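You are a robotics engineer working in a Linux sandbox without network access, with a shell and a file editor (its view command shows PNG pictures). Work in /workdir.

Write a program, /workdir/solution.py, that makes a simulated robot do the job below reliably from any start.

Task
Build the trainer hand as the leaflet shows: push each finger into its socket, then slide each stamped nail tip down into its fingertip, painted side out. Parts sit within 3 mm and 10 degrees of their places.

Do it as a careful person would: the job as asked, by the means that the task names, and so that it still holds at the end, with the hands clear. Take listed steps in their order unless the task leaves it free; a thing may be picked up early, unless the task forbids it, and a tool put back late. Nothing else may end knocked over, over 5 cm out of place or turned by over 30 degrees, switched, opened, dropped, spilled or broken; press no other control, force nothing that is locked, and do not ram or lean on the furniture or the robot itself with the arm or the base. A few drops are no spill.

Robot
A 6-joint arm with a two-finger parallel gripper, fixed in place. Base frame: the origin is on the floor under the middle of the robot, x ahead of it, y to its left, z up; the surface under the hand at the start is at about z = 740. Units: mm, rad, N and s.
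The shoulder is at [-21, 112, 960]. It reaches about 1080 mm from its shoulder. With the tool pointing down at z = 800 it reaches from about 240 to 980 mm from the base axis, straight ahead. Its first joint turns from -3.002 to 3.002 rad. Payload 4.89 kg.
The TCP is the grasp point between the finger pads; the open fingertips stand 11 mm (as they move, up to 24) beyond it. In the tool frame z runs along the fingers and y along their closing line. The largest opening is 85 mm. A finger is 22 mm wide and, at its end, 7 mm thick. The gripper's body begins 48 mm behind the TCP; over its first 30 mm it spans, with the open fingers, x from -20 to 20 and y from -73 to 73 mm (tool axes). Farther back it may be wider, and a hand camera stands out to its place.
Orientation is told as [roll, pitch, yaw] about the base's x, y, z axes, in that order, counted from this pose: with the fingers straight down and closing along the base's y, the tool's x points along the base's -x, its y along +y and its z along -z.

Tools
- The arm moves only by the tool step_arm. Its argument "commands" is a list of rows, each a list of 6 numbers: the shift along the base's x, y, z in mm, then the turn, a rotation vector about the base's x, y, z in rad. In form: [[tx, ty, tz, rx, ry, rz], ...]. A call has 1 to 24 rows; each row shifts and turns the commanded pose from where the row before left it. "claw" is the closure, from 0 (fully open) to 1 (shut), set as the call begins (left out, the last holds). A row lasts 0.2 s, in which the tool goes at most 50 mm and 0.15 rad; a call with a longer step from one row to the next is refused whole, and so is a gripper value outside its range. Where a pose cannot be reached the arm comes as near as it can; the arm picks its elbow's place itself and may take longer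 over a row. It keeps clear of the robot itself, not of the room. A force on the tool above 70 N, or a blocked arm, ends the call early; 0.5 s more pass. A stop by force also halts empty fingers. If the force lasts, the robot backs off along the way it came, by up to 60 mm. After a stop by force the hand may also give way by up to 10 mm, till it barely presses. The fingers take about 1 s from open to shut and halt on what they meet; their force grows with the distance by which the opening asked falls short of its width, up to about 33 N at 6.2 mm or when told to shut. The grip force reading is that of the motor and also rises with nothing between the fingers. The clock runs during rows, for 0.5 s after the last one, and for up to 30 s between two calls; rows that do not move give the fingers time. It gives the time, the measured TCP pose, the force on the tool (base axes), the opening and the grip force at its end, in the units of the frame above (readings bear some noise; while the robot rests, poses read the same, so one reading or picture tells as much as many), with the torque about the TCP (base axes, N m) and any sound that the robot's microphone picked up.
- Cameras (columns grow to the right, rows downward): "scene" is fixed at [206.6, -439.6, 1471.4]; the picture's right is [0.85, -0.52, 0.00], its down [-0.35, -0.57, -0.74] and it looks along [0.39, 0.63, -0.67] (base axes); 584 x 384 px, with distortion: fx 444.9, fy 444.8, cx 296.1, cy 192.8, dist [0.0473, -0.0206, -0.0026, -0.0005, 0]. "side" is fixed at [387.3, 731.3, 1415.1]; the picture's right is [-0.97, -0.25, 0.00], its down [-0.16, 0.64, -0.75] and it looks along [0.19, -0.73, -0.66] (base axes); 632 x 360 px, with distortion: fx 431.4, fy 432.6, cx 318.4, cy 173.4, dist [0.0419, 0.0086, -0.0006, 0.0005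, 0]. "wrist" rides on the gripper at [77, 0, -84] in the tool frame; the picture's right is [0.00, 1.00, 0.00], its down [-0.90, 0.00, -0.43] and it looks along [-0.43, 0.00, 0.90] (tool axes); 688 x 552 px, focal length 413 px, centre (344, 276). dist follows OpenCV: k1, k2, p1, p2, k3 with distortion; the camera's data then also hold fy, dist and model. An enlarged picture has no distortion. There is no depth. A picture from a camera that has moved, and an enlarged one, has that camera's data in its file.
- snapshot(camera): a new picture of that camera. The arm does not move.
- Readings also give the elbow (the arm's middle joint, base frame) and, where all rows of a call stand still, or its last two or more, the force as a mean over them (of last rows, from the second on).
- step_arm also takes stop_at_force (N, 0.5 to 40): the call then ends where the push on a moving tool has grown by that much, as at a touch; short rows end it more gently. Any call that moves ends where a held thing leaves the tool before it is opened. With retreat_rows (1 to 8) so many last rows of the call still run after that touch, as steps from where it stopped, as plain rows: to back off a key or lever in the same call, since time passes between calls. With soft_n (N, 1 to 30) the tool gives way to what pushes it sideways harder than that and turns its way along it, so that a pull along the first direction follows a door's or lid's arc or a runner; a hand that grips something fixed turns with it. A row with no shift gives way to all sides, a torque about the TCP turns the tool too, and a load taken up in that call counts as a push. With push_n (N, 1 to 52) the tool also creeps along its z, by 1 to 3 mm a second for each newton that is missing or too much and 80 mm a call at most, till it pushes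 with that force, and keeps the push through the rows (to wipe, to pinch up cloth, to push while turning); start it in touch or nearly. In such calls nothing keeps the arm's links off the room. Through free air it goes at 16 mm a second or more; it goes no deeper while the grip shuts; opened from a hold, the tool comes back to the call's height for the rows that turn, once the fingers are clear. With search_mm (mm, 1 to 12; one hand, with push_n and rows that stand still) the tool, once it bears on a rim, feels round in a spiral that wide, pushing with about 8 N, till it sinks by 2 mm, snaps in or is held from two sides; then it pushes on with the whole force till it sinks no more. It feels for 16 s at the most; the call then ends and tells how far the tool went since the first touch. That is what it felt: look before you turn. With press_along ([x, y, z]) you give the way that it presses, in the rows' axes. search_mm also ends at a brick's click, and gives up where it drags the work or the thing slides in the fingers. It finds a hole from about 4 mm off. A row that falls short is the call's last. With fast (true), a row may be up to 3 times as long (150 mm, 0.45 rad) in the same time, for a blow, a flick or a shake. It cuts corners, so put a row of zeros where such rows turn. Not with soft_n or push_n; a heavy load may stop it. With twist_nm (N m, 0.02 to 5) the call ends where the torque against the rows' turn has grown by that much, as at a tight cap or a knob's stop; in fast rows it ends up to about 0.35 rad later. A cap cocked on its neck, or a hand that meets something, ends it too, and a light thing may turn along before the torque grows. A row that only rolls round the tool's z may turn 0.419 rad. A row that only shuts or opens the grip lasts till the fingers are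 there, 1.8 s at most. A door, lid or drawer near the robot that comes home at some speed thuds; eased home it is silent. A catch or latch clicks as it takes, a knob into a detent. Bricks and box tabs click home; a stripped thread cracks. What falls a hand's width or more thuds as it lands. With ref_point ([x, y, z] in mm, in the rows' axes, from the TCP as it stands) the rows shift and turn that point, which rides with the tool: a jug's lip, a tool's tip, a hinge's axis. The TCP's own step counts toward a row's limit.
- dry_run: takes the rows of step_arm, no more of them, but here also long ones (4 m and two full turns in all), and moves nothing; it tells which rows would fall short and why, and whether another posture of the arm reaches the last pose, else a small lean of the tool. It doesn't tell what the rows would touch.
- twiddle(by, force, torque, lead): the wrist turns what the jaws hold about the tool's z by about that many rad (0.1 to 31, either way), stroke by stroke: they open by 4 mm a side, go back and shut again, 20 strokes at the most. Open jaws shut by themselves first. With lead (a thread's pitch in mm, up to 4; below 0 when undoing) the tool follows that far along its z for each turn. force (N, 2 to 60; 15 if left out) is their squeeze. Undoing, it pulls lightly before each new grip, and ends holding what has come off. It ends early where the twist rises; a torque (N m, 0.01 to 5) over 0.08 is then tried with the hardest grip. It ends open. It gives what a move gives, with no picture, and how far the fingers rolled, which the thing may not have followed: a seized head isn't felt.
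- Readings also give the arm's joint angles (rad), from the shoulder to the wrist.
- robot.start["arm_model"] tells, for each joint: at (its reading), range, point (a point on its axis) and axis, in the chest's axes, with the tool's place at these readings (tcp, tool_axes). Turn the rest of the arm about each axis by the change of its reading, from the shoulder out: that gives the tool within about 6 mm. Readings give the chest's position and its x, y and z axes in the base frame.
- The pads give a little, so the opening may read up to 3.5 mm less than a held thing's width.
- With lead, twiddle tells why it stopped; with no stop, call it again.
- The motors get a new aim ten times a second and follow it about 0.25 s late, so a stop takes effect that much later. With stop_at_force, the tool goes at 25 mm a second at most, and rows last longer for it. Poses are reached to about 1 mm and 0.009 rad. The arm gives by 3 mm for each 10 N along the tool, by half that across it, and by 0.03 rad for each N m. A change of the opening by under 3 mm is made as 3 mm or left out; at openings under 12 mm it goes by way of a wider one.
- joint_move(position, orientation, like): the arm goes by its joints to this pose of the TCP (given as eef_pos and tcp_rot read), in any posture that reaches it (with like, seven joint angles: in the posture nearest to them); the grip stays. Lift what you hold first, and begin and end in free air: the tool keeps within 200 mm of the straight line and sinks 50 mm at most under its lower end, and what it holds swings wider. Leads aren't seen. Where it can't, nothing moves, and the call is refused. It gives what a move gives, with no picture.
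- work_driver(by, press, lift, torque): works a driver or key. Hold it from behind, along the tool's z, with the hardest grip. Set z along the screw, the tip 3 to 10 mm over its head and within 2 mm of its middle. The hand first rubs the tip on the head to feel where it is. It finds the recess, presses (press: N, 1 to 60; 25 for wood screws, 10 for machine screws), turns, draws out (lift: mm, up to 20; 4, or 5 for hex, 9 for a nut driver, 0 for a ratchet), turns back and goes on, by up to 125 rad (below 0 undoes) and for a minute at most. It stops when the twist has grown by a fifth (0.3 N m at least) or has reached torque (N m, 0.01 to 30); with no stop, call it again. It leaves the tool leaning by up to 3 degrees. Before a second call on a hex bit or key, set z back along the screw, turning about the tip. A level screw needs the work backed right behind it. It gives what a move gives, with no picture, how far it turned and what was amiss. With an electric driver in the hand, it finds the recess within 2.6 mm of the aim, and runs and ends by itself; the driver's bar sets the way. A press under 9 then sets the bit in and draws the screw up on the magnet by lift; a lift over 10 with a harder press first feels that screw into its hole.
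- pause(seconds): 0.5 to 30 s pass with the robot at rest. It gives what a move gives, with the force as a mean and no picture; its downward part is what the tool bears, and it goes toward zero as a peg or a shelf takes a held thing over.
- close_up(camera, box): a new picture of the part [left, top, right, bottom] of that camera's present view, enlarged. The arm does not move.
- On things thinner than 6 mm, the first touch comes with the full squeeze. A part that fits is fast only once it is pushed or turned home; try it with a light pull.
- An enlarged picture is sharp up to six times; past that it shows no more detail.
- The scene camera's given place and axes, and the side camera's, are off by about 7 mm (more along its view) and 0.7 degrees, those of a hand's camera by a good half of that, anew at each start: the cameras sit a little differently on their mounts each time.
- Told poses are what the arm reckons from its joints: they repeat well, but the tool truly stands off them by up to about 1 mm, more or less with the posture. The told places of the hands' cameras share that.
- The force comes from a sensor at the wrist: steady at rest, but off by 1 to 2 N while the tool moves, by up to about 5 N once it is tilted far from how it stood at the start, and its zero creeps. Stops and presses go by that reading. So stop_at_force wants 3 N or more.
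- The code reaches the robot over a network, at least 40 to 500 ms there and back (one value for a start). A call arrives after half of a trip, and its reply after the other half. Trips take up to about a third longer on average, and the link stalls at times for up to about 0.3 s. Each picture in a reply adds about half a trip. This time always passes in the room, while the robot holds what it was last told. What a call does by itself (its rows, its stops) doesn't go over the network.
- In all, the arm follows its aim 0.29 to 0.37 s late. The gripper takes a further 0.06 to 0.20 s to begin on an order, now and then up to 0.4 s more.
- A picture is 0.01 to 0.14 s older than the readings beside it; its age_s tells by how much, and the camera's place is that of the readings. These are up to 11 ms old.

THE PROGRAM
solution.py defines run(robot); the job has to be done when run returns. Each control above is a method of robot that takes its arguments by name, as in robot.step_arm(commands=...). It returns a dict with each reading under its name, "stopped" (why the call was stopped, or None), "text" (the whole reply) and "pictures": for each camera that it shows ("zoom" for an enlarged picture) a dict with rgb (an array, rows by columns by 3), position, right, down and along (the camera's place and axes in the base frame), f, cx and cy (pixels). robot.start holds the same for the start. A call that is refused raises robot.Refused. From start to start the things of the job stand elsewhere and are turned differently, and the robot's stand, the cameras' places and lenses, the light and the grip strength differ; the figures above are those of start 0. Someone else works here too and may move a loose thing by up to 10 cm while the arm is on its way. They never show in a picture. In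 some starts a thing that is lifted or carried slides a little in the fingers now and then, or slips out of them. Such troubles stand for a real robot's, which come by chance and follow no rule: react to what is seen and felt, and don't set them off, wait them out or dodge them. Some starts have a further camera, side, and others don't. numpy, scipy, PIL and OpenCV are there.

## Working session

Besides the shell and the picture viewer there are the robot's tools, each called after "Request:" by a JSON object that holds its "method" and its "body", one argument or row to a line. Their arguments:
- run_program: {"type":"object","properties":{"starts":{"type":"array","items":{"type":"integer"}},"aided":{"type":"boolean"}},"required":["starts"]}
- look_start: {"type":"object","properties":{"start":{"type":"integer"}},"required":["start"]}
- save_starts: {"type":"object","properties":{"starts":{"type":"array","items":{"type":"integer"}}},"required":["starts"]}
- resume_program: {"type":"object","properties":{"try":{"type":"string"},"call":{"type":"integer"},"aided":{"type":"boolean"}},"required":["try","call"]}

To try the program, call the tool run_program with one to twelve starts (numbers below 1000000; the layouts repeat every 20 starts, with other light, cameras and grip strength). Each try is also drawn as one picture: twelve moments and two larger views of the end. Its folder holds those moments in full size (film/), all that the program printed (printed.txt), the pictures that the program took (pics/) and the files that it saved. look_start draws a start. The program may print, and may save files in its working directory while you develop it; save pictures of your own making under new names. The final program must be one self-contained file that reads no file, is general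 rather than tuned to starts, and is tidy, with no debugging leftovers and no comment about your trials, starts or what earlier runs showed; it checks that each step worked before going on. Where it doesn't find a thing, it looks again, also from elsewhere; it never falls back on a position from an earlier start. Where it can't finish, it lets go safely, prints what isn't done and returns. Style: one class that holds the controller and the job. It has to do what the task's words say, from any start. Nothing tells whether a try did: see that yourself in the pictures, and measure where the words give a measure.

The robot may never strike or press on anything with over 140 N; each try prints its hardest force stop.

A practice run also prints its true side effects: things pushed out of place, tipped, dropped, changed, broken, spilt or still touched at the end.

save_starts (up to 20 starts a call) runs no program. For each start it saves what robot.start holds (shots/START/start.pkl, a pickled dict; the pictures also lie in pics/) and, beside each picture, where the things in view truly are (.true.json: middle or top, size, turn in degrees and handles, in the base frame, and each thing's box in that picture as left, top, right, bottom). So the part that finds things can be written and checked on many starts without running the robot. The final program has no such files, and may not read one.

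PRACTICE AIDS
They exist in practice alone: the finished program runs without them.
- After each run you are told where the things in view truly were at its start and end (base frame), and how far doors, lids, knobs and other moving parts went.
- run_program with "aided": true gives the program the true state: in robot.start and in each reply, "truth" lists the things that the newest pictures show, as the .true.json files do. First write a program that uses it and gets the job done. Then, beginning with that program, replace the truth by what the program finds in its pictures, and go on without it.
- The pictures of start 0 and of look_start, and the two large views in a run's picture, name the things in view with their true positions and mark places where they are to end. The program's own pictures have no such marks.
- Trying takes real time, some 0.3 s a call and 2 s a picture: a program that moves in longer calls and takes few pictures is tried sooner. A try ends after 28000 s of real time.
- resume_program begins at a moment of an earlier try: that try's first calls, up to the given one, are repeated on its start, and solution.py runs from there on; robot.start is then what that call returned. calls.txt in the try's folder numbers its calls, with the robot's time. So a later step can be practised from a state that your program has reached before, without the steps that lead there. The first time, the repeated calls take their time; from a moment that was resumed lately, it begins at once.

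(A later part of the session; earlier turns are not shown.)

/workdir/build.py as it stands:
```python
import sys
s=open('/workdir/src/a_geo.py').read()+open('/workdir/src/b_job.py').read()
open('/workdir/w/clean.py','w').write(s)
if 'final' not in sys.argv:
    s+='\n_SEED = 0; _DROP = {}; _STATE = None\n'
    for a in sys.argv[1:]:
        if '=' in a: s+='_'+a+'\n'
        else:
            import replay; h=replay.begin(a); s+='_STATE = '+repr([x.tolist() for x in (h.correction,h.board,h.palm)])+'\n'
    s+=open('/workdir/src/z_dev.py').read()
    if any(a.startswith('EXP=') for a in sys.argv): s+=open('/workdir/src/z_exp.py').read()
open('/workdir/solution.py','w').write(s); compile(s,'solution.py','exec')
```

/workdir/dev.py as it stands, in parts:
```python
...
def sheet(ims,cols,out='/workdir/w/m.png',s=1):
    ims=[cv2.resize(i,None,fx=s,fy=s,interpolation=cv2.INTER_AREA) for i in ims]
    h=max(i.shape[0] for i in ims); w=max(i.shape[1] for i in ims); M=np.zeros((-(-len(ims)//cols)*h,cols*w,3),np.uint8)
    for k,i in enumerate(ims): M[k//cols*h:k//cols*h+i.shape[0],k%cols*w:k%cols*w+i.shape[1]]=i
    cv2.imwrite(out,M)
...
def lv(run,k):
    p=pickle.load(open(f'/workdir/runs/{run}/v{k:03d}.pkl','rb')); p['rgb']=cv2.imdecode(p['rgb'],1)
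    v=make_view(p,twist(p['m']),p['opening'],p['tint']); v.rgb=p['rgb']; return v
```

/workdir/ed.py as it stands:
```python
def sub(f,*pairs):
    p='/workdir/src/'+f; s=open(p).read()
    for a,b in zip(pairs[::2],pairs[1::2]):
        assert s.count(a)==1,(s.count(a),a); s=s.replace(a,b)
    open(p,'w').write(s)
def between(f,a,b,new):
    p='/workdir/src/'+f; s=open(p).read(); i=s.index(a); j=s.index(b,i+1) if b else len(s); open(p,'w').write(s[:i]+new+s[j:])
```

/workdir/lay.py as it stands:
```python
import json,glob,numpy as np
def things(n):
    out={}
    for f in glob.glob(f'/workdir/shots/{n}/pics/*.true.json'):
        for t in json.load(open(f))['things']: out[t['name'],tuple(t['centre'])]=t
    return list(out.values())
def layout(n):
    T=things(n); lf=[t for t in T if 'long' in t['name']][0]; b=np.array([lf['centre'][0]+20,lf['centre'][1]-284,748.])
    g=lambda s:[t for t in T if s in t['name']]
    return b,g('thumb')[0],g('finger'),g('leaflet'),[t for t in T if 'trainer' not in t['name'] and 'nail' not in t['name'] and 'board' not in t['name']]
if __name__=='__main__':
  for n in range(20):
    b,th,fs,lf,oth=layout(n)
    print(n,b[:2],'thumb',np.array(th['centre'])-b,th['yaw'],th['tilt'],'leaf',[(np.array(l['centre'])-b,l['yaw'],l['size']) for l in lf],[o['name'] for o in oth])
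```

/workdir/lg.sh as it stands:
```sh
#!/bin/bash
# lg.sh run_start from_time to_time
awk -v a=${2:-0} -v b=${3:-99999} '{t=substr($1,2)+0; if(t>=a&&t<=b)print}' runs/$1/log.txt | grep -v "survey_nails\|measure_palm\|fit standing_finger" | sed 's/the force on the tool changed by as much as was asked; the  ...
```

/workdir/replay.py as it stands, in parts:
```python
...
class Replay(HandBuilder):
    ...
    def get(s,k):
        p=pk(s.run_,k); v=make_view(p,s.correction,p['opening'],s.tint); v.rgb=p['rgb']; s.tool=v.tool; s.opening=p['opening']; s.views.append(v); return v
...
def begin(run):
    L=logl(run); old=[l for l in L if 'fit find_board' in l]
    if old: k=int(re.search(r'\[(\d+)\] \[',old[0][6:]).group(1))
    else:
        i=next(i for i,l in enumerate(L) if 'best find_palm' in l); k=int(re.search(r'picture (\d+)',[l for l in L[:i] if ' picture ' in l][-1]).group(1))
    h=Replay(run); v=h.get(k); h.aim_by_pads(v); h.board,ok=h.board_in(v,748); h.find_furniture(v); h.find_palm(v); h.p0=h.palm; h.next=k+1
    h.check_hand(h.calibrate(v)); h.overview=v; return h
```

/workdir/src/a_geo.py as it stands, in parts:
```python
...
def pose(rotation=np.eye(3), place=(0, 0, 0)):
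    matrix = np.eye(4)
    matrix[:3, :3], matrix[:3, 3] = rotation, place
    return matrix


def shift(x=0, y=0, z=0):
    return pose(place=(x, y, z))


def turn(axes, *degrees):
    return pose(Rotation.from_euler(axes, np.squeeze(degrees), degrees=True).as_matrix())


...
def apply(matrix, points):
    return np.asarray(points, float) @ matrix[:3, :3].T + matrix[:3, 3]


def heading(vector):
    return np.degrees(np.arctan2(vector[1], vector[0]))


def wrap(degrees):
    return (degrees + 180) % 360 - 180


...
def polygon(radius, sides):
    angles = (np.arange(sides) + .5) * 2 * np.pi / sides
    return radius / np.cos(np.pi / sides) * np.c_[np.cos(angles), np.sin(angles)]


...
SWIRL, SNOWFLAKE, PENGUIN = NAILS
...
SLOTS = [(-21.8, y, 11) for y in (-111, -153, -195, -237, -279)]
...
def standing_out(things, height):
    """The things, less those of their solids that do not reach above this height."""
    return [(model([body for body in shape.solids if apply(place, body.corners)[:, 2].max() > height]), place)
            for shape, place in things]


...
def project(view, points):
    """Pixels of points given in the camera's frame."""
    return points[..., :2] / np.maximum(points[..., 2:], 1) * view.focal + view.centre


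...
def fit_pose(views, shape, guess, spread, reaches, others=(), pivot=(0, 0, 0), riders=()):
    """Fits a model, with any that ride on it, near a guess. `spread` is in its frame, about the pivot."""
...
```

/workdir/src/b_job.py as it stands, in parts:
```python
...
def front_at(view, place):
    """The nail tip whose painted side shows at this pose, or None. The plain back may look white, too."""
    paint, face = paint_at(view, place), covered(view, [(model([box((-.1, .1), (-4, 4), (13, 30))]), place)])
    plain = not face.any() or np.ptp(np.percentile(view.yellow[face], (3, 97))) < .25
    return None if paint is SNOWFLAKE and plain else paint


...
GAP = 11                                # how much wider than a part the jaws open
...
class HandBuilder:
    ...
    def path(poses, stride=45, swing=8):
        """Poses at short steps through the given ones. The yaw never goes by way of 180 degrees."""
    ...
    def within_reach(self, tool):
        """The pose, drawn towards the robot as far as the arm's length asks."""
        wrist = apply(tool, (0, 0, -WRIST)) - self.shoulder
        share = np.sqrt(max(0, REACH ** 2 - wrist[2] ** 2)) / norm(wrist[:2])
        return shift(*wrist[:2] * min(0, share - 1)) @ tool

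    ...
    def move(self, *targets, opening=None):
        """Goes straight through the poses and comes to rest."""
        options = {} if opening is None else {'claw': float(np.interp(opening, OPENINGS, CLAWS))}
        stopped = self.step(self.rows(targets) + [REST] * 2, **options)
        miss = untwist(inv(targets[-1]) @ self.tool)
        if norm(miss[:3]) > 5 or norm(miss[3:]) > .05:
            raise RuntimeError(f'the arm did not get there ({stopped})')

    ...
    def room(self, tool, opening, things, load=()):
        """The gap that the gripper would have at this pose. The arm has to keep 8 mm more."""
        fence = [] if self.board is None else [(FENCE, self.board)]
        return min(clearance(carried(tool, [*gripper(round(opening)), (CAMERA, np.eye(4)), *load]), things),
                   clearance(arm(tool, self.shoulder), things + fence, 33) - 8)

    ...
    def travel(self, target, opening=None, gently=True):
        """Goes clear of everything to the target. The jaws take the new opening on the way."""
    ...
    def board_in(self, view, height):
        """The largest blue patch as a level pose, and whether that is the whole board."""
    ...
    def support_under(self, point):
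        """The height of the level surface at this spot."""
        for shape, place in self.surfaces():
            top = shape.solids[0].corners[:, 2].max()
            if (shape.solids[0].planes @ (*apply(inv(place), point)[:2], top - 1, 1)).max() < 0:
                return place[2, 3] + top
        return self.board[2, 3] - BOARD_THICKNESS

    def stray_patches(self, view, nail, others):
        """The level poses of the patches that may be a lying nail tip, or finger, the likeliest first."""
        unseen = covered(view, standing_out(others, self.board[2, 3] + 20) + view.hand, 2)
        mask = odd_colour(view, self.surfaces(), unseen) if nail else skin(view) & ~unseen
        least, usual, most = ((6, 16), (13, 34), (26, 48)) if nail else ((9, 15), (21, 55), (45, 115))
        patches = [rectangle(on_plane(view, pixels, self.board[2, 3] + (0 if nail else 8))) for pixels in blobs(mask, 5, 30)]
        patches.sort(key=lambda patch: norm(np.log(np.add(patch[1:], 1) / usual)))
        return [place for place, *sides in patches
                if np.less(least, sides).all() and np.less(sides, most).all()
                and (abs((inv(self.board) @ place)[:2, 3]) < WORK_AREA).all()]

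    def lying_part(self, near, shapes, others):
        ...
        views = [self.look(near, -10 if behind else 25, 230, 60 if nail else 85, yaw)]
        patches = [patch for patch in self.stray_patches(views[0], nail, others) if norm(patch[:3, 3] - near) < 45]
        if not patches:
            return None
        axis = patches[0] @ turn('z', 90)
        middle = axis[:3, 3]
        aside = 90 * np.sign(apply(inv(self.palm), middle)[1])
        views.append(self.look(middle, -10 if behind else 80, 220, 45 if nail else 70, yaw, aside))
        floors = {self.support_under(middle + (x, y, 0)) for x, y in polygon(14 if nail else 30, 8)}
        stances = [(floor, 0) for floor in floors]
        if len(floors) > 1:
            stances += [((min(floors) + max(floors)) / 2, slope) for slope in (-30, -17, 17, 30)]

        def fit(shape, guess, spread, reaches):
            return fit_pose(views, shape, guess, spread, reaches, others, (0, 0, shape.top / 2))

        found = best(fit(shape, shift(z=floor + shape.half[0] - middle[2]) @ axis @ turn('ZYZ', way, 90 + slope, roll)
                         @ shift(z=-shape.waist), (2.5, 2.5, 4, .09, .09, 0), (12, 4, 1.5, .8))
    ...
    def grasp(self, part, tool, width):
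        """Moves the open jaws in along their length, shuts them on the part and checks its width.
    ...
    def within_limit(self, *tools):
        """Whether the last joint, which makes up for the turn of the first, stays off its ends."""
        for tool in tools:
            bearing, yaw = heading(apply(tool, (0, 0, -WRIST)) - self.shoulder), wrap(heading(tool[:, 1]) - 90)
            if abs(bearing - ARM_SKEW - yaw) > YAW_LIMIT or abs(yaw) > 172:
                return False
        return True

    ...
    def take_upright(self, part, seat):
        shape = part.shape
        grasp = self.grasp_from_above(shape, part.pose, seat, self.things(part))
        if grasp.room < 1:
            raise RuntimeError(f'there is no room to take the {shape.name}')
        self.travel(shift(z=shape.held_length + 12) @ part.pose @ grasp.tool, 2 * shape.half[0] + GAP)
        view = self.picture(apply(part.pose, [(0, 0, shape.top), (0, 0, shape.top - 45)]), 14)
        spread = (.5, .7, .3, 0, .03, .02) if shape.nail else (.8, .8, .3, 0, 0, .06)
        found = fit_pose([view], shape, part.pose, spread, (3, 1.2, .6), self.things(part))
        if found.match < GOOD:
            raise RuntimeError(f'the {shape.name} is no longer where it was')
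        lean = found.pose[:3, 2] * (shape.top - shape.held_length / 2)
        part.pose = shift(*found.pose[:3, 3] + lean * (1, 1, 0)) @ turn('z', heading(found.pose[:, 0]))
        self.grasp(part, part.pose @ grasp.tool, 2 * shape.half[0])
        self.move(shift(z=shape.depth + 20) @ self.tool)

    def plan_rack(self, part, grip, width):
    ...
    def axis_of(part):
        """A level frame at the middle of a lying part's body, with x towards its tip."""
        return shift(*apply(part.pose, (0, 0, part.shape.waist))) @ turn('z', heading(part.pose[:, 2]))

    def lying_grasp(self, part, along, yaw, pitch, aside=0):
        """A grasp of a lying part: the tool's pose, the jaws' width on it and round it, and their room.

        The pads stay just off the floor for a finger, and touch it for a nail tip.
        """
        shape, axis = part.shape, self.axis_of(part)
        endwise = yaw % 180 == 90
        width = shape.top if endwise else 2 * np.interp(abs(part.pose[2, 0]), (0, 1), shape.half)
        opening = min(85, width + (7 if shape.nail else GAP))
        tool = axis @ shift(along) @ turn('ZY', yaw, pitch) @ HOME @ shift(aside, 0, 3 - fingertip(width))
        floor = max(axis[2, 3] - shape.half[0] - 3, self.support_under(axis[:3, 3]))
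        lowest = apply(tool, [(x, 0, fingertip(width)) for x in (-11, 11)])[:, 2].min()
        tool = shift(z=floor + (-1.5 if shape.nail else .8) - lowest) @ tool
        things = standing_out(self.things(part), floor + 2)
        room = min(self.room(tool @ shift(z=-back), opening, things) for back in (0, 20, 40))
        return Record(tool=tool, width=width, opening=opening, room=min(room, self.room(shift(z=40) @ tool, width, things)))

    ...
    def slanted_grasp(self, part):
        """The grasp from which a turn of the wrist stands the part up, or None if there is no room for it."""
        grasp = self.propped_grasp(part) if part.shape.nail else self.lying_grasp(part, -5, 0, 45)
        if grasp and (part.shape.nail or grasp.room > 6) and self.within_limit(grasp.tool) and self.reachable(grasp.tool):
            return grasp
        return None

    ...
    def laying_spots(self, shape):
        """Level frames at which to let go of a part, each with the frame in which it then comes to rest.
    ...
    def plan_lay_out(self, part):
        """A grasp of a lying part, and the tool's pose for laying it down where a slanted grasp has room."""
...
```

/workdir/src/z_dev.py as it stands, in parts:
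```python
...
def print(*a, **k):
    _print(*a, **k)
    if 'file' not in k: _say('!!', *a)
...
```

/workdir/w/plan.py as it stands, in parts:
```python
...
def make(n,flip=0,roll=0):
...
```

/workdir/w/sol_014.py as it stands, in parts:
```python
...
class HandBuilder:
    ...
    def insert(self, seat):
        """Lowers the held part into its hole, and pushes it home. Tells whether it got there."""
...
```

```bash
cd /workdir && grep -h "survey \|!!" runs/024_start37/log.txt | head -5 | cut -c1-420; grep -h "survey \|!!" runs/024_start42/log.txt | head -5 | cut -c1-420; cd w && cat > plan2.py <<'EOF'
from plan import *
import time,sys
for n in map(int,sys.argv[1:]) if sys.argv[1:] else range(20):
  for flip in (0,180):
    h,part=make(n,flip); h.reachable=lambda *t:all(np.allclose(h.within_reach(x),x) for x in t)
    t=time.time()
    if h.slanted_grasp(part): print(n,flip,'direct'); continue
    try:
        g,tool=h.plan_lay_out(part); rel=inv(h.axis_of(part))@g.tool
        print(n,flip,round(g.room,1),round(g.width),'tilt',round(np.degrees(np.arccos(min(1,-g.tool[2,2])))),'yaw',round(wrap(heading(g.tool[:,1])-90)),round(wrap(heading(tool[:,1])-90)),tool[:3,3]-h.board[:3,3],round(time.time()-t,1))
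    except RuntimeError as e: print(n,flip,e)
EOF
python plan2.py
```

```text
[41] survey [595.63  30.26 748.09] -0.08 [595.57  25.63 748.35] -0.07 [ 0.17  2.98 -4.98 -4.9  -0.7  -0.18] [('blue s', [574.0, -81.0, 748.0], 0), ('white ', [574.0, -123.0, 748.0], 0), ('blue s', [574.0, -165.0, 748.0], 0), ('teal p', [573.0, -207.0, 748.0], 0), ('blue s', [573.0, -249.0, 748.0], 0), ('medium', [576.0, 146.0, 748.0], 25), ('little', [576.0, 189.0, 748.0], 8), ('medium', [576.0, 231.0, 748.0], -22), 
[84] !! Setback: there is no room to take the thumb
[108] survey [596.22  29.87 748.09] -0.07 [595.76  25.54 748.03] -0.06 [ 0.17  2.98 -4.98 -4.9  -0.7  -0.18] [('blue s', [574.0, -81.0, 748.0], 0), ('white ', [574.0, -123.0, 748.0], 0), ('blue s', [574.0, -165.0, 748.0], 0), ('teal p', [574.0, -207.0, 748.0], 0), ('blue s', [574.0, -249.0, 748.0], 0), ('little', [576.0, 188.0, 748.0], 9), ('medium', [576.0, 230.0, 748.0], -22), ('long f', [576.0, 315.0, 748.0], 14),
[108] !! Setback: there is no room to take the thumb
[138] survey [596.08  29.82 748.09] -0.04 [595.52  25.65 748.01] -0.04 [ 0.17  2.98 -4.98 -4.9  -0.7  -0.18] [('blue s', [574.0, -81.0, 748.0], 0), ('white ', [574.0, -123.0, 748.0], 0), ('blue s', [574.0, -165.0, 748.0], 0), ('teal p', [574.0, -207.0, 748.0], 0), ('blue s', [574.0, -249.0, 748.0], 0), ('little', [576.0, 189.0, 748.0], 9), ('medium', [576.0, 231.0, 748.0], -22), ('long f', [576.0, 315.0, 748.0], 13),
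[48] survey [594.2  128.34 747.71] -0.05 [594.38 123.63 747.82] -0.02 [-0.07  0.12 -0.76  2.12  0.   -0.96] [('blue s', [572.0, 17.0, 748.0], 0), ('white ', [572.0, -25.0, 748.0], 0), ('blue s', [572.0, -67.0, 748.0], 0), ('teal p', [572.0, -109.0, 748.0], 0), ('blue s', [572.0, -151.0, 748.0], 0), ('medium', [575.0, 244.0, 748.0], 25), ('little', [575.0, 287.0, 748.0], 9), ('medium', [575.0, 329.0, 748.0], -22), ('l
[94] !! Setback: there is no room to take the thumb
[120] survey [594.11 128.   747.71] -0.04 [594.4  123.66 747.58] 0.16 [-0.07  0.12 -0.76  2.12  0.   -0.96] [('blue s', [572.0, 17.0, 748.0], 0), ('white ', [572.0, -25.0, 748.0], 0), ('blue s', [572.0, -67.0, 748.0], 0), ('teal p', [572.0, -109.0, 748.0], 0), ('blue s', [572.0, -151.0, 748.0], 0), ('little', [574.0, 287.0, 749.0], 9), ('medium', [574.0, 329.0, 749.0], -22), ('long f', [574.0, 412.0, 749.0], 15), ('t
[120] !! Setback: there is no room to take the thumb
[151] survey [594.32 128.05 747.71] -0.05 [594.35 123.87 747.49] 0.1 [-0.07  0.12 -0.76  2.12  0.   -0.96] [('blue s', [572.0, 17.0, 748.0], 0), ('white ', [572.0, -25.0, 748.0], 0), ('blue s', [572.0, -67.0, 748.0], 0), ('teal p', [572.0, -109.0, 748.0], 0), ('blue s', [572.0, -151.0, 748.0], 0), ('little', [575.0, 287.0, 747.0], 8), ('medium', [575.0, 329.0, 747.0], -22), ('long f', [575.0, 413.0, 747.0], 14), ('th
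0 0 6.7 23 tilt 20 yaw 39 -90 [-150.   206.9   18.3] 0.8
0 180 6.1 23 tilt 20 yaw 39 90 [-150.   180.1   18.3] 0.8
1 0 6.0 23 tilt 0 yaw 16 -90 [-150.   200.    15.9] 1.1
1 180 6.0 23 tilt 0 yaw 16 90 [-150.   200.    15.9] 1.3
2 0 there is no room to take the thumb
2 180 5.9 23 tilt 0 yaw -44 -90 [-150.   200.    15.9] 1.2
3 0 3.9 62 tilt 0 yaw 18 0 [-145.   192.    10.9] 1.9
3 180 3.9 62 tilt 0 yaw 18 0 [-145.   208.    10.9] 1.9
4 0 9.7 62 tilt 0 yaw 28 0 [-150.    68.    10.9] 1.2
4 180 there is no room to take the thumb
5 0 25 23 tilt 0 yaw 46 90 [-150.   200.    15.9] 1.7
5 180 14.5 23 tilt 0 yaw -134 90 [-150.   200.    15.9] 1.8
6 0 5.5 23 tilt 40 yaw -121 90 [-150.   225.9   17.6] 0.8
6 180 there is no room to take the thumb
7 0 10.0 23 tilt 0 yaw -16 90 [-150.   200.    15.9] 1.5
7 180 direct
8 0 6.2 23 tilt 0 yaw -151 90 [-150.   200.    15.9] 1.2
8 180 10.7 23 tilt 0 yaw 29 90 [-150.   200.    15.9] 1.2
9 0 9.5 62 tilt 0 yaw -9 0 [-150.   192.    10.9] 1.0
9 180 9.5 62 tilt 0 yaw -9 0 [-150.   208.    10.9] 1.0
10 0 direct
10 180 14.3 23 tilt 0 yaw -110 90 [-150.   200.    15.9] 1.6
11 0 direct
11 180 direct
12 0 25 23 tilt 0 yaw 56 90 [-150.   200.    15.9] 1.7
12 180 15.5 23 tilt 0 yaw -124 90 [-150.   200.    15.9] 1.8
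13 0 2.5 62 tilt 20 yaw 28 0 [-159.9  208.    13.6] 1.1
13 180 6.9 23 tilt 0 yaw 118 90 [-150.   213.    15.9] 1.0
14 0 6.0 62 tilt 0 yaw 0 0 [-155.   208.    10.9] 0.9
14 180 6.0 62 tilt 0 yaw 0 0 [-155.    52.    10.9] 0.9
15 0 3.9 62 tilt 0 yaw 25 0 [-145.   192.    10.9] 1.5
15 180 3.9 62 tilt 0 yaw 25 0 [-145.   208.    10.9] 1.6
16 0 direct
16 180 8.1 23 tilt 0 yaw 117 90 [-150.   200.    15.9] 1.5
17 0 there is no room to take the thumb
17 180 7.0 62 tilt 0 yaw 43 0 [-150.   208.    10.9] 1.2
18 0 18.1 23 tilt 0 yaw 47 90 [-150.   200.    15.9] 1.5
18 180 7.4 23 tilt 0 yaw -133 90 [-150.   200.    15.9] 1.6
19 0 7.4 23 tilt 0 yaw 70 90 [-150.   200.    15.9] 0.9
19 180 there is no room to take the thumb
```

View /workdir/runs/024_start41/film.png

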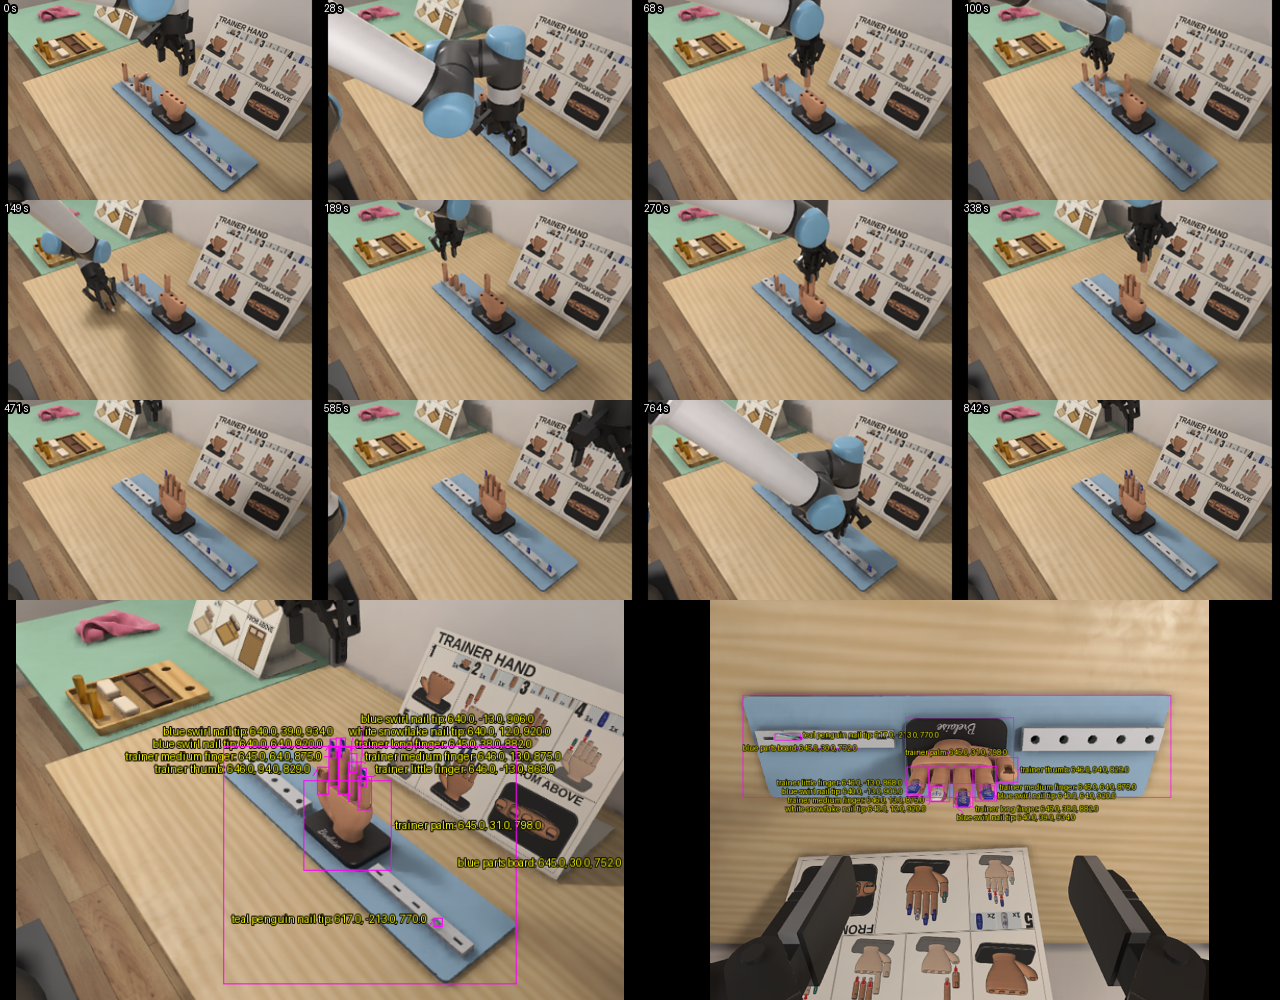

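```bash
cd /workdir/w && cat > plan3.py <<'EOF'
from plan import *
import sys
for n,flip in [(2,0),(17,0),(4,180),(6,180),(19,180)]:
    h,part=make(n,flip); h.reachable=lambda *t:all(np.allclose(h.within_reach(x),x) for x in t)
    shape, axis, things = part.shape, h.axis_of(part), h.things(part)
    reach = shape.top - shape.waist - 10
    ways = list(product((0, reach, -reach), (0, 180), (0, 20, -20, 40, -40), [0]))+list(product([shape.top / 2 - shape.waist], (90, -90), (0, 20, -20), (0, 5, -5)))
    print(n,flip,axis[:3,3]-h.board[:3,3],heading(axis[:,0]))
    for w in ways:
        g=h.lying_grasp(part,*w)
        if g.room>1.5:
            out=[]
            for spot,rest in h.laying_spots(shape):
                laid, tool = Record(shape=shape, pose=rest @ inv(axis) @ part.pose), spot @ inv(axis) @ g.tool
                out.append(('l' if not h.within_limit(tool) else '')+('r' if h.room(tool, g.opening, standing_out(things, spot[2, 3]))<=10 else '')+('s' if not h.slanted_grasp(laid) else '') or 'OK')
            print('  ',w,round(g.room,1),h.within_limit(g.tool),out)
EOF
python plan3.py | cut -c1-200; cd ..; grep -n "!!\|DONE" runs/024_start41/log.txt
```

```text
2 0 [-81.8 219.6  10. ] 136.0
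17 0 [ 16.5 311.9  10. ] 133.00000000000003
4 180 [-83.8 167.1  10. ] 118.00000000000001
6 180 [-55.9 270.9  10. ] 59.00000000000001
19 180 [-81.7 108.5  10. ] -109.99999999999999
64:[86] == DONE index medium finger
105:[231] == DONE thumb thumb
120:[276] == DONE middle long finger
135:[318] == DONE ring medium finger
150:[361] == DONE little little finger
156:[378] !! Setback: the blue swirl nail tip slipped out of the jaws
193:[429] == DONE index blue swirl nail tip
199:[451] !! Setback: the teal penguin nail tip slipped out of the jaws
232:[494] !! Setback: no teal penguin nail tip is to be seen
265:[537] !! Setback: no teal penguin nail tip is to be seen
299:[583] !! Setback: no teal penguin nail tip is to be seen
332:[625] !! Setback: no teal penguin nail tip is to be seen
365:[668] !! Setback: no teal penguin nail tip is to be seen
412:[754] == DONE middle blue swirl nail tip
428:[794] == DONE ring white snowflake nail tip
443:[835] == DONE little blue swirl nail tip
455:[842] !! Not done: the teal penguin nail tip (thumb)
```

```bash
cd /workdir && sed -n 150,232p runs/024_start41/log.txt | cut -c1-220; grep -n "" runs/024_start41/calls.txt | sed -n 205,262p | cut -c1-220
```

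```text
[361] == DONE little little finger
[370] picture 33 take_upright [624.17 -81.14 817.29]
[370]    fit take_upright blue swirl nail tip [33] [-0.35  0.14  0.01 -0.29  0.59] 0.72 8
[374]    feel 5 None [623.58 -80.82 790.84] [-0.4, -0.3, 0.9] 14.3 foot 
[376] grasped blue swirl nail tip 3.1 3.1 [ 0.41 -0.38 -0.66]
[378] STOP stopped in row 3: the held thing left the tool; the commanded pose is now the measured one [623.48 -80.62 825.94] 0.0 [-0.1, -0.3, 0.6]
[378] !! Setback: the blue swirl nail tip slipped out of the jaws
[384] picture 34 look [ 623.3   31.5 1153.2]
[384]    fit board_in  [34] [ 0.54  0.14 -0.01] 0.76 902
[384]    best find_palm  [645.99  26.16 748.11] 0.68
[387] picture 35 look [ 593.3    37.38 1029.  ]
[387]    fit measure_palm  [35] [-0.12 -0.47 -0.35 -0.25] 0.59 184
[387]    best check_hand medium finger [646.08  64.06 831.37] 0.61
[387]    best check_hand thumb [646.32  94.54 797.77] 0.61
[387]    best check_hand long finger [645.84  38.59 831.76] 0.62
[387]    best check_hand medium finger [645.89  12.89 832.  ] 0.62
[387]    best check_hand little finger [645.33 -12.76 832.33] 0.61
[387]    best check_hand blue swirl nail tip [641.07  64.18 902.72] 0.08
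[387]    best check_hand teal penguin nail tip [641.2   94.63 844.1 ] 0.25
[387]    best check_hand blue swirl nail tip [640.94  38.4  916.73] 0.09
[387]    best check_hand white snowflake nail tip [640.79  12.88 902.65] 0.14
[387]    best check_hand blue swirl nail tip [640.63 -12.77 888.77] 0.14
[391] picture 36 look [ 510.02 -163.12  893.24]
[391]    best standing_nail blue swirl nail tip [623.75 -80.05 747.44] 0.82
[391]    best standing_nail blue swirl nail tip [ 623.78 -122.49  747.85] 0.63
[391]    best standing_nail blue swirl nail tip [ 623.64 -164.52  747.63] 0.87
[391]    best standing_nail blue swirl nail tip [ 623.57 -206.51  747.82] 0.69
[391]    best standing_nail blue swirl nail tip [ 623.48 -248.55  747.86] 0.84
[391] survey [645.86  31.19 748.11] -0.1 [645.87  25.68 747.76] -0.32 [-0.99 -0.53  2.6   2.7  -1.39  2.09] [('blue s', [624.0, -80.0, 748.0], 0), ('white ', [624.0, -122.0, 748.0], 0), ('blue s', [624.0, -164.0, 748.0],
[399] picture 37 take_upright [623.4 -79.6 817.2]
[399]    fit take_upright blue swirl nail tip [37] [-0.08 -0.18 -0.02 -2.35 -0.11] 0.67 6
[403]    feel 5 None [622.29 -80.11 790.75] [-0.8, -0.7, 0.8] 13.6 foot 
[406] grasped blue swirl nail tip 3.1 3.1 [ 0.26 -0.18 -0.69]
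[412] picture 38 fit_part [641.22  64.56 985.7 ]
[412]    fit check_grip blue swirl nail tip [38] [-0.28 -0.01 -0.11  0.03 -0.2   0.17] 0.77 5
[412]    grip  [-0.28 -0.01 -0.11  0.03 -0.2   0.17]
[412]    fit sight_seat medium finger [38] [-0.12  0.47  0.02  0.07] 0.69 21
[422]    feel 6 stopped in row 17: the force on the tool changed by as much as was asked; the commanded pose now lies on the row's line, as far along as the tool got [640.6   64.8  946.25] [-1.3, 0.1, 1.0] 3.1 foot [640.
[422] insert True [640.96  64.52 902.78] [-0.09  0.52  0.62]
[425]    feel 8 stopped in row 8: the force on the tool changed by as much as was asked; the commanded pose now lies on the row's line, as far along as the tool got [640.6   64.8  946.25] [-1.3, -0.2, 1.1] 3.1 foot [640.
[425] pushed [-0.17  0.52  0.62]
[429] picture 39 fit_part [640.5   64.8  975.62]
[429]    fit fit_part blue swirl nail tip [39] [-0.48  0.03  1.39 -0.48 -0.35] 0.64 5
[429] == DONE index blue swirl nail tip
[443] picture 40 take_upright [ 623.95 -201.53  817.59]
[443]    fit take_upright teal penguin nail tip [40] [ 0.07  0.47 -0.07 -1.72 -0.17] 0.76 12
[447]    feel 5 None [ 623.2  -201.11  790.16] [0.2, -0.6, 1.0] 13.9 foot 
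[450] grasped teal penguin nail tip 3.1 3.1 [0.19 0.25 0.15]
[451] STOP stopped in row 3: the held thing left the tool; the commanded pose is now the measured one [ 623.2  -201.21  824.76] 0.0 [-0.4, -0.1, 0.6]
[451] !! Setback: the teal penguin nail tip slipped out of the jaws
[457] picture 41 look [ 623.49   30.43 1154.  ]
[457]    fit board_in  [41] [ 0.48  0.21 -0.  ] 0.75 894
[457]    best find_palm  [646.02  25.68 748.11] 0.69
[460] picture 42 look [ 592.82   38.15 1028.42]
[460]    fit measure_palm  [42] [-0.02 -0.02 -0.37 -0.22] 0.56 147
[460]    best check_hand medium finger [646.19  64.07 832.08] 0.64
[460]    best check_hand thumb [646.47  94.61 797.7 ] 0.6
[460]    best check_hand long finger [645.98  38.62 831.69] 0.61
[460]    best check_hand medium finger [646.02  12.92 831.98] 0.64
[460]    best check_hand little finger [645.46 -12.78 832.23] 0.6
[460]    best check_hand blue swirl nail tip [641.    64.35 900.21] 0.91
[460]    best check_hand teal penguin nail tip [641.39  94.63 843.99] 0.26
[460]    best check_hand blue swirl nail tip [641.08  38.4  916.7 ] 0.09
[460]    best check_hand white snowflake nail tip [640.91  12.88 902.78] 0.12
[460]    best check_hand blue swirl nail tip [640.74 -12.67 888.73] 0.13
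[464] picture 43 look [ 509.98 -163.92  894.18]
[464]    best standing_nail blue swirl nail tip [623.78 -80.18 748.12] 0.07
[464]    best standing_nail blue swirl nail tip [ 623.68 -122.64  747.94] 0.62
[464]    best standing_nail blue swirl nail tip [ 623.53 -164.64  747.66] 0.88
[464]    best standing_nail blue swirl nail tip [ 623.54 -206.14  748.11] 0.09
[464]    best standing_nail blue swirl nail tip [ 623.37 -248.75  747.92] 0.84
[464]    best standing_nail blue swirl nail tip [623.78 -80.18 748.12] 0.07
[464]    best standing_nail blue swirl nail tip [ 623.54 -206.14  748.11] 0.09
[467] picture 44 look [ 672.65  -89.08 1062.84]
[471] picture 45 look [ 673.28  210.39 1063.78]
[474] picture 46 look [ 462.9   -88.34 1063.5 ]
[478] picture 47 look [ 462.09  210.95 1063.42]
[482] picture 48 look [ 812.43 -118.98 1063.02]
[486] picture 49 look [ 812.94  180.62 1063.63]
[489] picture 50 look [ 623.88  390.81 1064.04]
[494] picture 51 look [ 622.24 -299.07 1063.23]
[494] survey [645.79  30.8  748.11] -0.11 [646.    25.66 747.74] -0.38 [-0.99 -0.53  2.6   2.7  -1.39  2.09] [('white ', [624.0, -122.0, 748.0], 0), ('blue s', [624.0, -164.0, 748.0], 0), ('blue s', [623.0, -248.0, 748.0
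[494] !! Setback: no teal penguin nail tip is to be seen
205:205 417.2 s step_arm
206:206 418.4 s step_arm
207:207 422.4 s step_arm
208:208 424.7 s step_arm
209:209 426.1 s step_arm
210:210 427.2 s step_arm
211:211 428.6 s step_arm
212:212 428.8 s close_up
213:213 434.7 s step_arm
214:214 435.7 s step_arm
215:215 443.2 s step_arm
216:216 443.4 s close_up
217:217 445.0 s step_arm
218:218 447.2 s step_arm
219:219 448.6 s step_arm
220:220 449.6 s step_arm
221:221 450.9 s step_arm
222:222 453.5 s step_arm
223:223 457.3 s step_arm
224:224 457.6 s snapshot
225:225 459.9 s step_arm
226:226 460.0 s close_up
227:227 463.8 s step_arm
228:228 463.9 s close_up
229:229 467.4 s step_arm
230:230 467.5 s snapshot
231:231 470.7 s step_arm
232:232 470.9 s snapshot
233:233 474.5 s step_arm
234:234 474.7 s snapshot
235:235 477.9 s step_arm
236:236 478.1 s snapshot
237:237 482.3 s step_arm
238:238 482.5 s snapshot
239:239 485.7 s step_arm
240:240 485.8 s snapshot
241:241 489.0 s step_arm
242:242 489.1 s snapshot
243:243 494.2 s step_arm
244:244 494.4 s snapshot
245:245 496.4 s step_arm
246:246 499.4 s step_arm
247:247 499.6 s snapshot
248:248 501.9 s step_arm
249:249 502.1 s close_up
250:250 506.0 s step_arm
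251:251 506.2 s close_up
252:252 509.7 s step_arm
253:253 509.9 s snapshot
254:254 513.1 s step_arm
255:255 513.3 s snapshot
256:256 516.9 s step_arm
257:257 517.1 s snapshot
258:258 520.3 s step_arm
259:259 520.5 s snapshot
260:260 524.7 s step_arm
261:261 524.9 s snapshot
262:262 528.0 s step_arm
```

```bash
cd /workdir && python - <<'EOF'
from dev import *
a=lv('024_start41',43); b=lv('024_start41',51); c=lv('024_start41',44); d=lv('024_start41',46)
def crop(v,p,r,s):
    u=project(v,apply(inv(v.pose),p)).astype(int); im=cv2.copyMakeBorder(v.rgb[:,:,::-1],r,r,r,r,cv2.BORDER_CONSTANT)[u[1]:u[1]+2*r,u[0]:u[0]+2*r]
    return cv2.resize(im,(s,s),interpolation=cv2.INTER_CUBIC)
p=np.array([617,-213,770.])
sheet([crop(a,p,110,440),crop(b,p,40,440),crop(d,p,40,440)],3)
EOF
```

```text
(no output)
```

View /workdir/w/m.png

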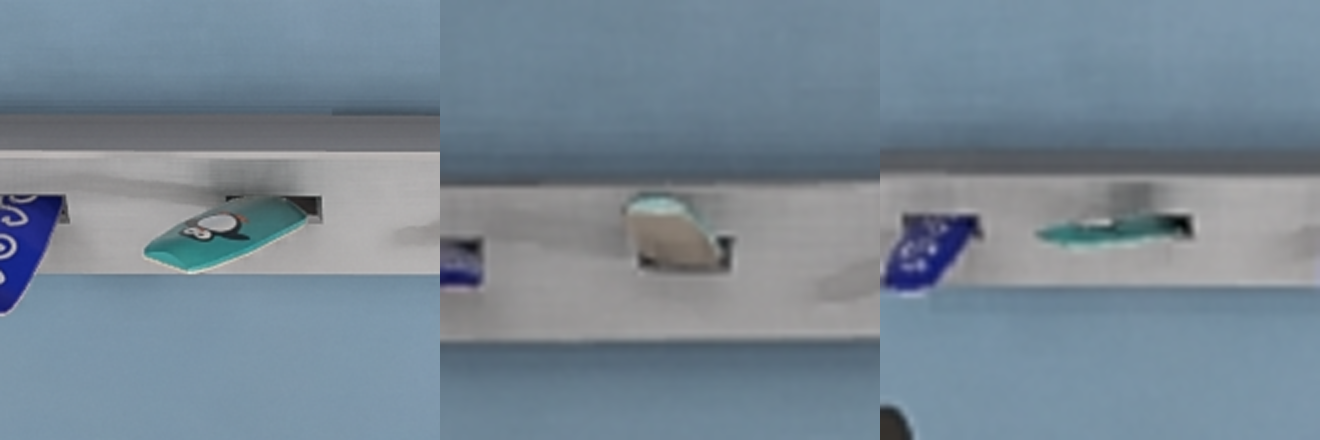

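```bash
cd /workdir && ./lg.sh 024_start39 20 215 330 | grep -v "standing_nail\|check_hand\|standing_finger"; grep -h SLID runs/0{15,16,24}*/log.txt | head -20
```

```text
[23] picture 4 look [ 543.63  -12.33 1027.49]
[23]    fit calibrate  [2, 3, 4] [-1.07 -0.89  1.85  0.  ] 0.57 314
[26] picture 5 calibrate [ 543.63  -12.29 1027.39]
[26]    fit aim_camera  [1, 2, 3, 4, 5] [ 0.73  0.11  0.    0.05 -0.26  0.21 -0.03 -0.02 -0.26 -0.28] 0.71 673
[26]    fit aim_camera  [1, 2, 3, 4, 5] [ 0.    0.03  0.09  0.02 -0.   -0.   -0.02 -0.   -0.09 -0.  ] 0.71 674
[26]    fit calibrate  [1, 2, 3, 4] [-0.33 -1.32 -0.24 -0.27] 0.72 1165
[30] picture 6 look [ 460.33 -215.95  893.96]
[33] picture 7 look [502.8  179.1  969.09]
[35] picture 8 look [622.99 179.48 977.98]
[40] picture 9 look [571.35 102.81 902.06]
[42] picture 10 look [516.18 192.76 892.09]
[42]    best lying_part thumb [506.17  66.04 757.01] 0.66
[42]    fit lying_part thumb [9, 10] [-0.45  0.24 -0.04 -0.39 -0.39  7.53] 0.7 89
[42] survey [595.94 -20.51 748.34] -0.02 [595.83 -25.54 748.39] -0.03 [-1.32  1.64 -2.12  2.97 -8.72  3.87] [('blue s', [574.0, -132.0, 748.0], 0), ('white ', [574.0, -174.0, 748.0], 0), ('blue s', [574.0, -216.0, 748.0], 0), ('teal p', [574.0, -258.0, 748.0], 0), ('blue s', [574.0, -300.0, 748.0], 0), ('medium', [576.0, 95.0, 7
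[51] picture 11 take_upright [574.93  95.98 869.88]
[51]    fit take_upright medium finger [11] [-0.18  0.21 -0.04 -0.71] 0.61 23
[55]    feel 5 None [576.33  95.06 832.74] [1.2, 0.1, 0.5] 28.1 foot 
[57] grasped medium finger 17.3 17.0 [-0.79  0.72  0.1 ]
[61] picture 12 fit_part [595.35  12.37 967.62]
[61]    fit check_grip medium finger [12] [ 0.21 -0.03  0.25 -0.02 -0.47 -0.17] 0.49 4
[61]    grip  [ 0.21 -0.03  0.25 -0.02 -0.47 -0.17]
[61]    fit sight_seat  [12] [-0.22  0.3  -0.12  0.07] 0.74 103
[73]    feel 6 stopped in row 20: F [596.    12.09 916.52] [1.4, 1.8, 1.0] 17.3 foot [595.83  12.78 832.03]
[73] insert True [595.59  13.1  832.27] [ 0.24 -0.32 -0.24]
[75]    feel 8 stopped in row 8: F [596.    12.09 916.52] [1.4, 1.8, 1.1] 17.3 foot [595.83  12.78 832.03]
[75] pushed [ 0.24 -0.32 -0.24]
[79] picture 13 fit_part [595.38  12.21 956.44]
[79]    fit fit_part medium finger [13] [ 0.06  0.   -0.22  0.04 -0.24] 0.38 -12
[83] picture 14 look [ 543.05  -12.37 1028.34]
[83] == DONE index medium finger
[97] picture 15 take_lying [519.75 102.75 812.07]
[97]    fit take_lying thumb [15] [ 0.68  0.3  -0.14] 0.57 20
[101]    feel 5 None [519.7  103.42 772.24] [0.9, 0.9, 0.1] 33.6 foot 
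[103] grasped thumb 22.8 23.0 [-0.14 -0.28 -0.07]
[113]    feel 4 stopped in row 20: F [446.   179.22 764.24] [0.3, 0.7, 0.2] 22.8 foot [445.74 140.05 748.76]
[120] picture 16 look [498.21 179.73 894.72]
[122] picture 17 look [442.08 267.51 891.49]
[122]    best lying_part thumb [445.79 139.88 749.08] 0.66
[122]    fit lying_part thumb [16, 17] [-0.13  0.07 -0.04 -0.17 -0.25  4.39] 0.71 92
[132] picture 18 take_lying [446.97 215.95 792.79]
[132]    fit take_lying thumb [18] [-0.19 -0.13  0.19] 0.06 -67
[132] !! Setback: the thumb is no longer where it was
[139] picture 19 look [ 572.6   -21.14 1153.81]
[139]    fit board_in  [19] [0.35 0.05 0.01] 0.71 757
[139]    best find_palm  [596.17 -25.38 748.34] 0.65
[141] picture 20 look [ 543.6   -13.13 1028.32]
[144] picture 21 look [ 459.51 -215.04  894.21]
[148] picture 22 look [503.22 178.69 968.82]
[150] picture 23 look [623.21 179.68 978.41]
[156] picture 24 look [ 622.51 -140.36 1063.71]
[159] picture 25 look [ 624.21  159.69 1063.81]
[162] picture 26 look [ 412.21 -140.38 1063.61]
[166] picture 27 look [ 412.81  160.16 1064.11]
[168] picture 28 look [465.59 270.17 901.39]
[170] picture 29 look [411.1  360.45 892.08]
[170]    best lying_part thumb [414.92 233.47 749.38] 0.66
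[170]    fit lying_part thumb [28, 29] [-0.43  0.18 -0.09 -0.17 -0.31  4.8 ] 0.7 91
[170] survey [596.02 -20.51 748.34] -0.03 [596.   -25.5  748.28] -0.02 [-1.32  1.64 -2.12  2.97 -8.72  3.87] [('blue s', [574.0, -131.0, 748.0], 0), ('white ', [574.0, -173.0, 748.0], 0), ('blue s', [574.0, -215.0, 748.0], 0), ('teal p', [574.0, -257.0, 748.0], 0), ('blue s', [574.0, -299.0, 748.0], 0), ('little', [576.0, 137.0,
[180] picture 30 take_lying [415.03 309.6  793.92]
[180]    fit take_lying thumb [30] [-0.07  0.13 -0.31] 0.56 19
[185]    feel 5 None [414.5  281.02 764.79] [0.3, 1.0, -0.4] 34.3 foot 
[187] grasped thumb 22.8 23.0 [0.25 0.04 0.36]
[196] picture 31 rack [560.54 223.   842.27]
[196]    fit check_grip thumb [31] [-0.06  0.03 -0.02 -0.01  0.04  0.  ] 0.71 28
[196]    grip  [-0.06  0.03 -0.02 -0.01  0.04  0.  ]
[196]    fit rack  [31] [ 0.55 -0.32 -0.38] 0.68 118
[207]    feel 6 stopped in row 19: F [560.7  222.62 796.39] [0.2, 2.4, 2.1] 22.8 foot [576.5  221.39 748.56]
[207] insert True [576.68 221.19 747.96] [-0.18  0.2   0.6 ]
[209]    feel 8 stopped in row 8: F [560.9  222.62 796.29] [0.3, 1.8, 2.3] 22.8 foot [576.85 221.5  748.51]
[209] pushed [0.17 0.32 0.55]
[215] picture 32 look [542.46 221.3  895.22]
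[216]    grip SLID [-0.48 -0.1   3.27 -0.01  0.36  0.02]
[289]    grip SLID [ 0.29  0.08  2.85  0.17 -0.52  0.16]
[342]    grip SLID [ 1.31  0.01  3.07  0.11 -1.65 -0.01]
```

```bash
cd /workdir && cat > w/e31.py <<'EOF'
import sys; sys.path.insert(0,'/workdir')
from ed import *
sub('b_job.py',
'''        floor = max(axis[2, 3] - shape.half[0] - 3, self.support_under(axis[:3, 3]))
''','''        bottom = axis[2, 3] - shape.half[0]
        floor = max([bottom - 3] + [floor for floor in self.floors_about(axis[:3, 3], 20) if floor < bottom + 3])
''',
'''        floors = {self.support_under(middle + (x, y, 0)) for x, y in polygon(14 if nail else 30, 8)}
''','''        floors = self.floors_about(middle, 14 if nail else 30)
''',
'''    def stray_patches(self''','''    def floors_about(self, point, radius):
        return {self.support_under(point + (x, y, 0)) for x, y in polygon(radius, 8)}

    def stray_patches(self''',
'''        self.travel(shift(z=shape.held_length + 12) @ part.pose @ grasp.tool, 2 * shape.half[0] + GAP)
''','''        self.travel(part.pose @ shift(z=shape.held_length + 12) @ grasp.tool, 2 * shape.half[0] + GAP)
''',
'''        lean = found.pose[:3, 2] * (shape.top - shape.held_length / 2)
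        part.pose = shift(*found.pose[:3, 3] + lean * (1, 1, 0)) @ turn('z', heading(found.pose[:, 0]))
        self.grasp(part, part.pose @ grasp.tool, 2 * shape.half[0])
        self.move(shift(z=shape.depth + 20) @ self.tool)
''','''        change, between_pads = inv(part.pose) @ found.pose, np.array([0, 0, shape.top - shape.held_length / 2])
        part.pose = part.pose @ shift(*apply(change, between_pads) - between_pads) @ turn('z', heading(change[:, 0]))
        self.grasp(part, part.pose @ grasp.tool, 2 * shape.half[0])
        self.move(self.tool @ shift(z=-shape.depth - 20))
''')
EOF
python w/e31.py && python build.py && cd w && python plan2.py | grep -c "no room"; cd .. && cat > w/t13.py <<'EOF'
import sys; sys.path.insert(0,'/workdir')
from replay import *
import dev
run='024_start41'
h=begin(run); h.next=41
v=h.get(41); h.board,_=h.board_in(v,h.board[2,3])
for ks in ([43],[43,51],[43,44]):
  views=[h.get(k) for k in ks]
  for slot in (SLOTS[0],SLOTS[3],SLOTS[1]):
    t=time.time(); mouth=h.board@shift(*slot)
    fits=[fit_pose(views,SWIRL,mouth@turn('XY',a,b)@shift(z=-3),(1,1.5,2,.08,.08,.1),(5,2,1),h.things()) for a,b in product(range(-36,37,12),repeat=2)]
    fits.sort(key=lambda f:-f.support)
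    print(ks,slot,round(time.time()-t,1))
    for f in fits[:3]: print('   ',round(f.match,2),round(f.support,1),apply(f.pose,(0,0,17)),(inv(mouth)@f.pose)[:3,3],Rotation.from_matrix((inv(mouth)@f.pose)[:3,:3]).as_euler('XYZ',degrees=True),getattr(front_at(views[0],f.pose),'name',None))
EOF
python w/t13.py
```

```text
1
[43] (-21.8, -111, 11) 0.5
    0.55 3.8 [614.54 -83.31 769.04] [ 1.87 -0.14 -2.58] [ 13.61 -40.78   5.31] None
    0.45 -0.0 [614.96 -84.29 769.13] [ 1.68  1.43 -2.14] [ 24.68 -38.08   0.67] None
    0.4 -1.5 [614.49 -80.3  769.44] [ 1.69 -0.14 -2.66] [  0.08 -40.22  -0.79] None
[43] (-21.8, -237, 11) 0.6
    0.74 14.2 [ 617.22 -211.84  770.32] [ 0.92  0.35 -2.94] [ 23.13 -25.18   2.86] teal penguin nail tip
    0.65 10.0 [ 616.82 -211.44  770.55] [ 0.86  0.02 -2.82] [ 20.46 -26.42   1.78] None
    0.51 2.0 [ 615.23 -207.38  770.49] [ 1.6  -0.7  -2.42] [  2.22 -35.65  -0.48] None
[43] (-21.8, -153, 11) 0.5
    0.57 4.4 [ 615.88 -124.43  770.19] [ 1.26  0.2  -3.08] [  9.94 -32.25  -2.94] None
    0.5 2.0 [ 615.83 -125.07  769.93] [ 1.47  1.93 -2.54] [ 19.99 -33.3   -4.59] None
    0.49 1.8 [ 620.38 -123.2   772.11] [ 0.63 -0.57 -3.53] [  1.66 -13.43   1.13] white snowflake nail tip
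[43, 51] (-21.8, -111, 11) 0.8
    0.45 -2.3 [614.47 -84.52 769.62] [ 1.22  0.98 -1.73] [ 23.68 -38.23   0.81] None
    0.44 -4.8 [614.45 -78.37 769.31] [ 1.7  -1.02 -2.44] [-12.44 -40.46  -9.66] None
    0.42 -5.6 [614.21 -80.43 769.76] [ 1.44 -0.25 -2.31] [  0.18 -40.34  -0.3 ] None
[43, 51] (-21.8, -237, 11) 0.8
    0.69 14.3 [ 617.96 -211.81  769.34] [ 1.42  0.78 -3.87] [ 24.56 -24.29   3.25] teal penguin nail tip
    0.57 7.8 [ 616.55 -211.13  770.68] [ 0.76 -0.03 -2.73] [ 19.12 -27.1    1.17] None
    0.46 -0.6 [ 618.6  -213.34  769.98] [ 0.28  0.63 -3.3 ] [ 28.91 -17.86   3.38] teal penguin nail tip
[43, 51] (-21.8, -153, 11) 0.8
    0.49 -0.2 [ 616.22 -124.36  769.78] [ 1.57  0.25 -3.51] [  9.89 -32.13  -2.61] None
    0.47 -0.4 [ 620.26 -123.24  772.04] [ 0.36 -0.62 -3.63] [  1.65 -12.89   1.05] white snowflake nail tip
    0.39 -2.9 [ 616.81 -126.74  769.95] [ 1.12  1.41 -2.91] [ 23.58 -28.07   0.95] None
[43, 44] (-21.8, -111, 11) 0.8
    0.42 -7.1 [613.96 -80.26 770.09] [ 1.17 -0.06 -2.  ] [  0.28 -40.25   0.01] None
    0.32 -7.5 [617.71 -80.33 771.18] [ 1.28 -0.05 -3.26] [  0.52 -25.61   0.63] None
    0.29 -9.4 [617.81 -82.68 771.21] [ 1.25  0.82 -2.92] [ 12.59 -25.11   2.02] None
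[43, 44] (-21.8, -237, 11) 0.8
    0.67 16.1 [ 617.43 -211.87  770.07] [ 1.1   0.37 -3.18] [ 23.32 -25.06   2.8 ] teal penguin nail tip
    0.57 6.4 [ 616.96 -211.53  770.44] [ 0.97 -0.   -2.93] [ 20.7  -26.3    1.86] None
    0.46 -2.4 [ 615.63 -207.54  770.29] [ 2.1  0.7 -2.4] [  8.82 -36.1    0.8 ] None
[43, 44] (-21.8, -153, 11) 0.8
    0.48 -1.8 [ 615.84 -124.43  770.22] [ 1.2   0.18 -3.07] [  9.88 -32.18  -2.63] None
    0.46 -2.5 [ 620.43 -123.21  772.05] [ 0.66 -0.57 -3.59] [  1.68 -13.39   0.91] white snowflake nail tip
    0.33 -3.5 [ 623.35 -123.09  772.78] [ 0.2   1.21 -3.18] [ 7.26 -1.85  0.82] white snowflake nail tip
```

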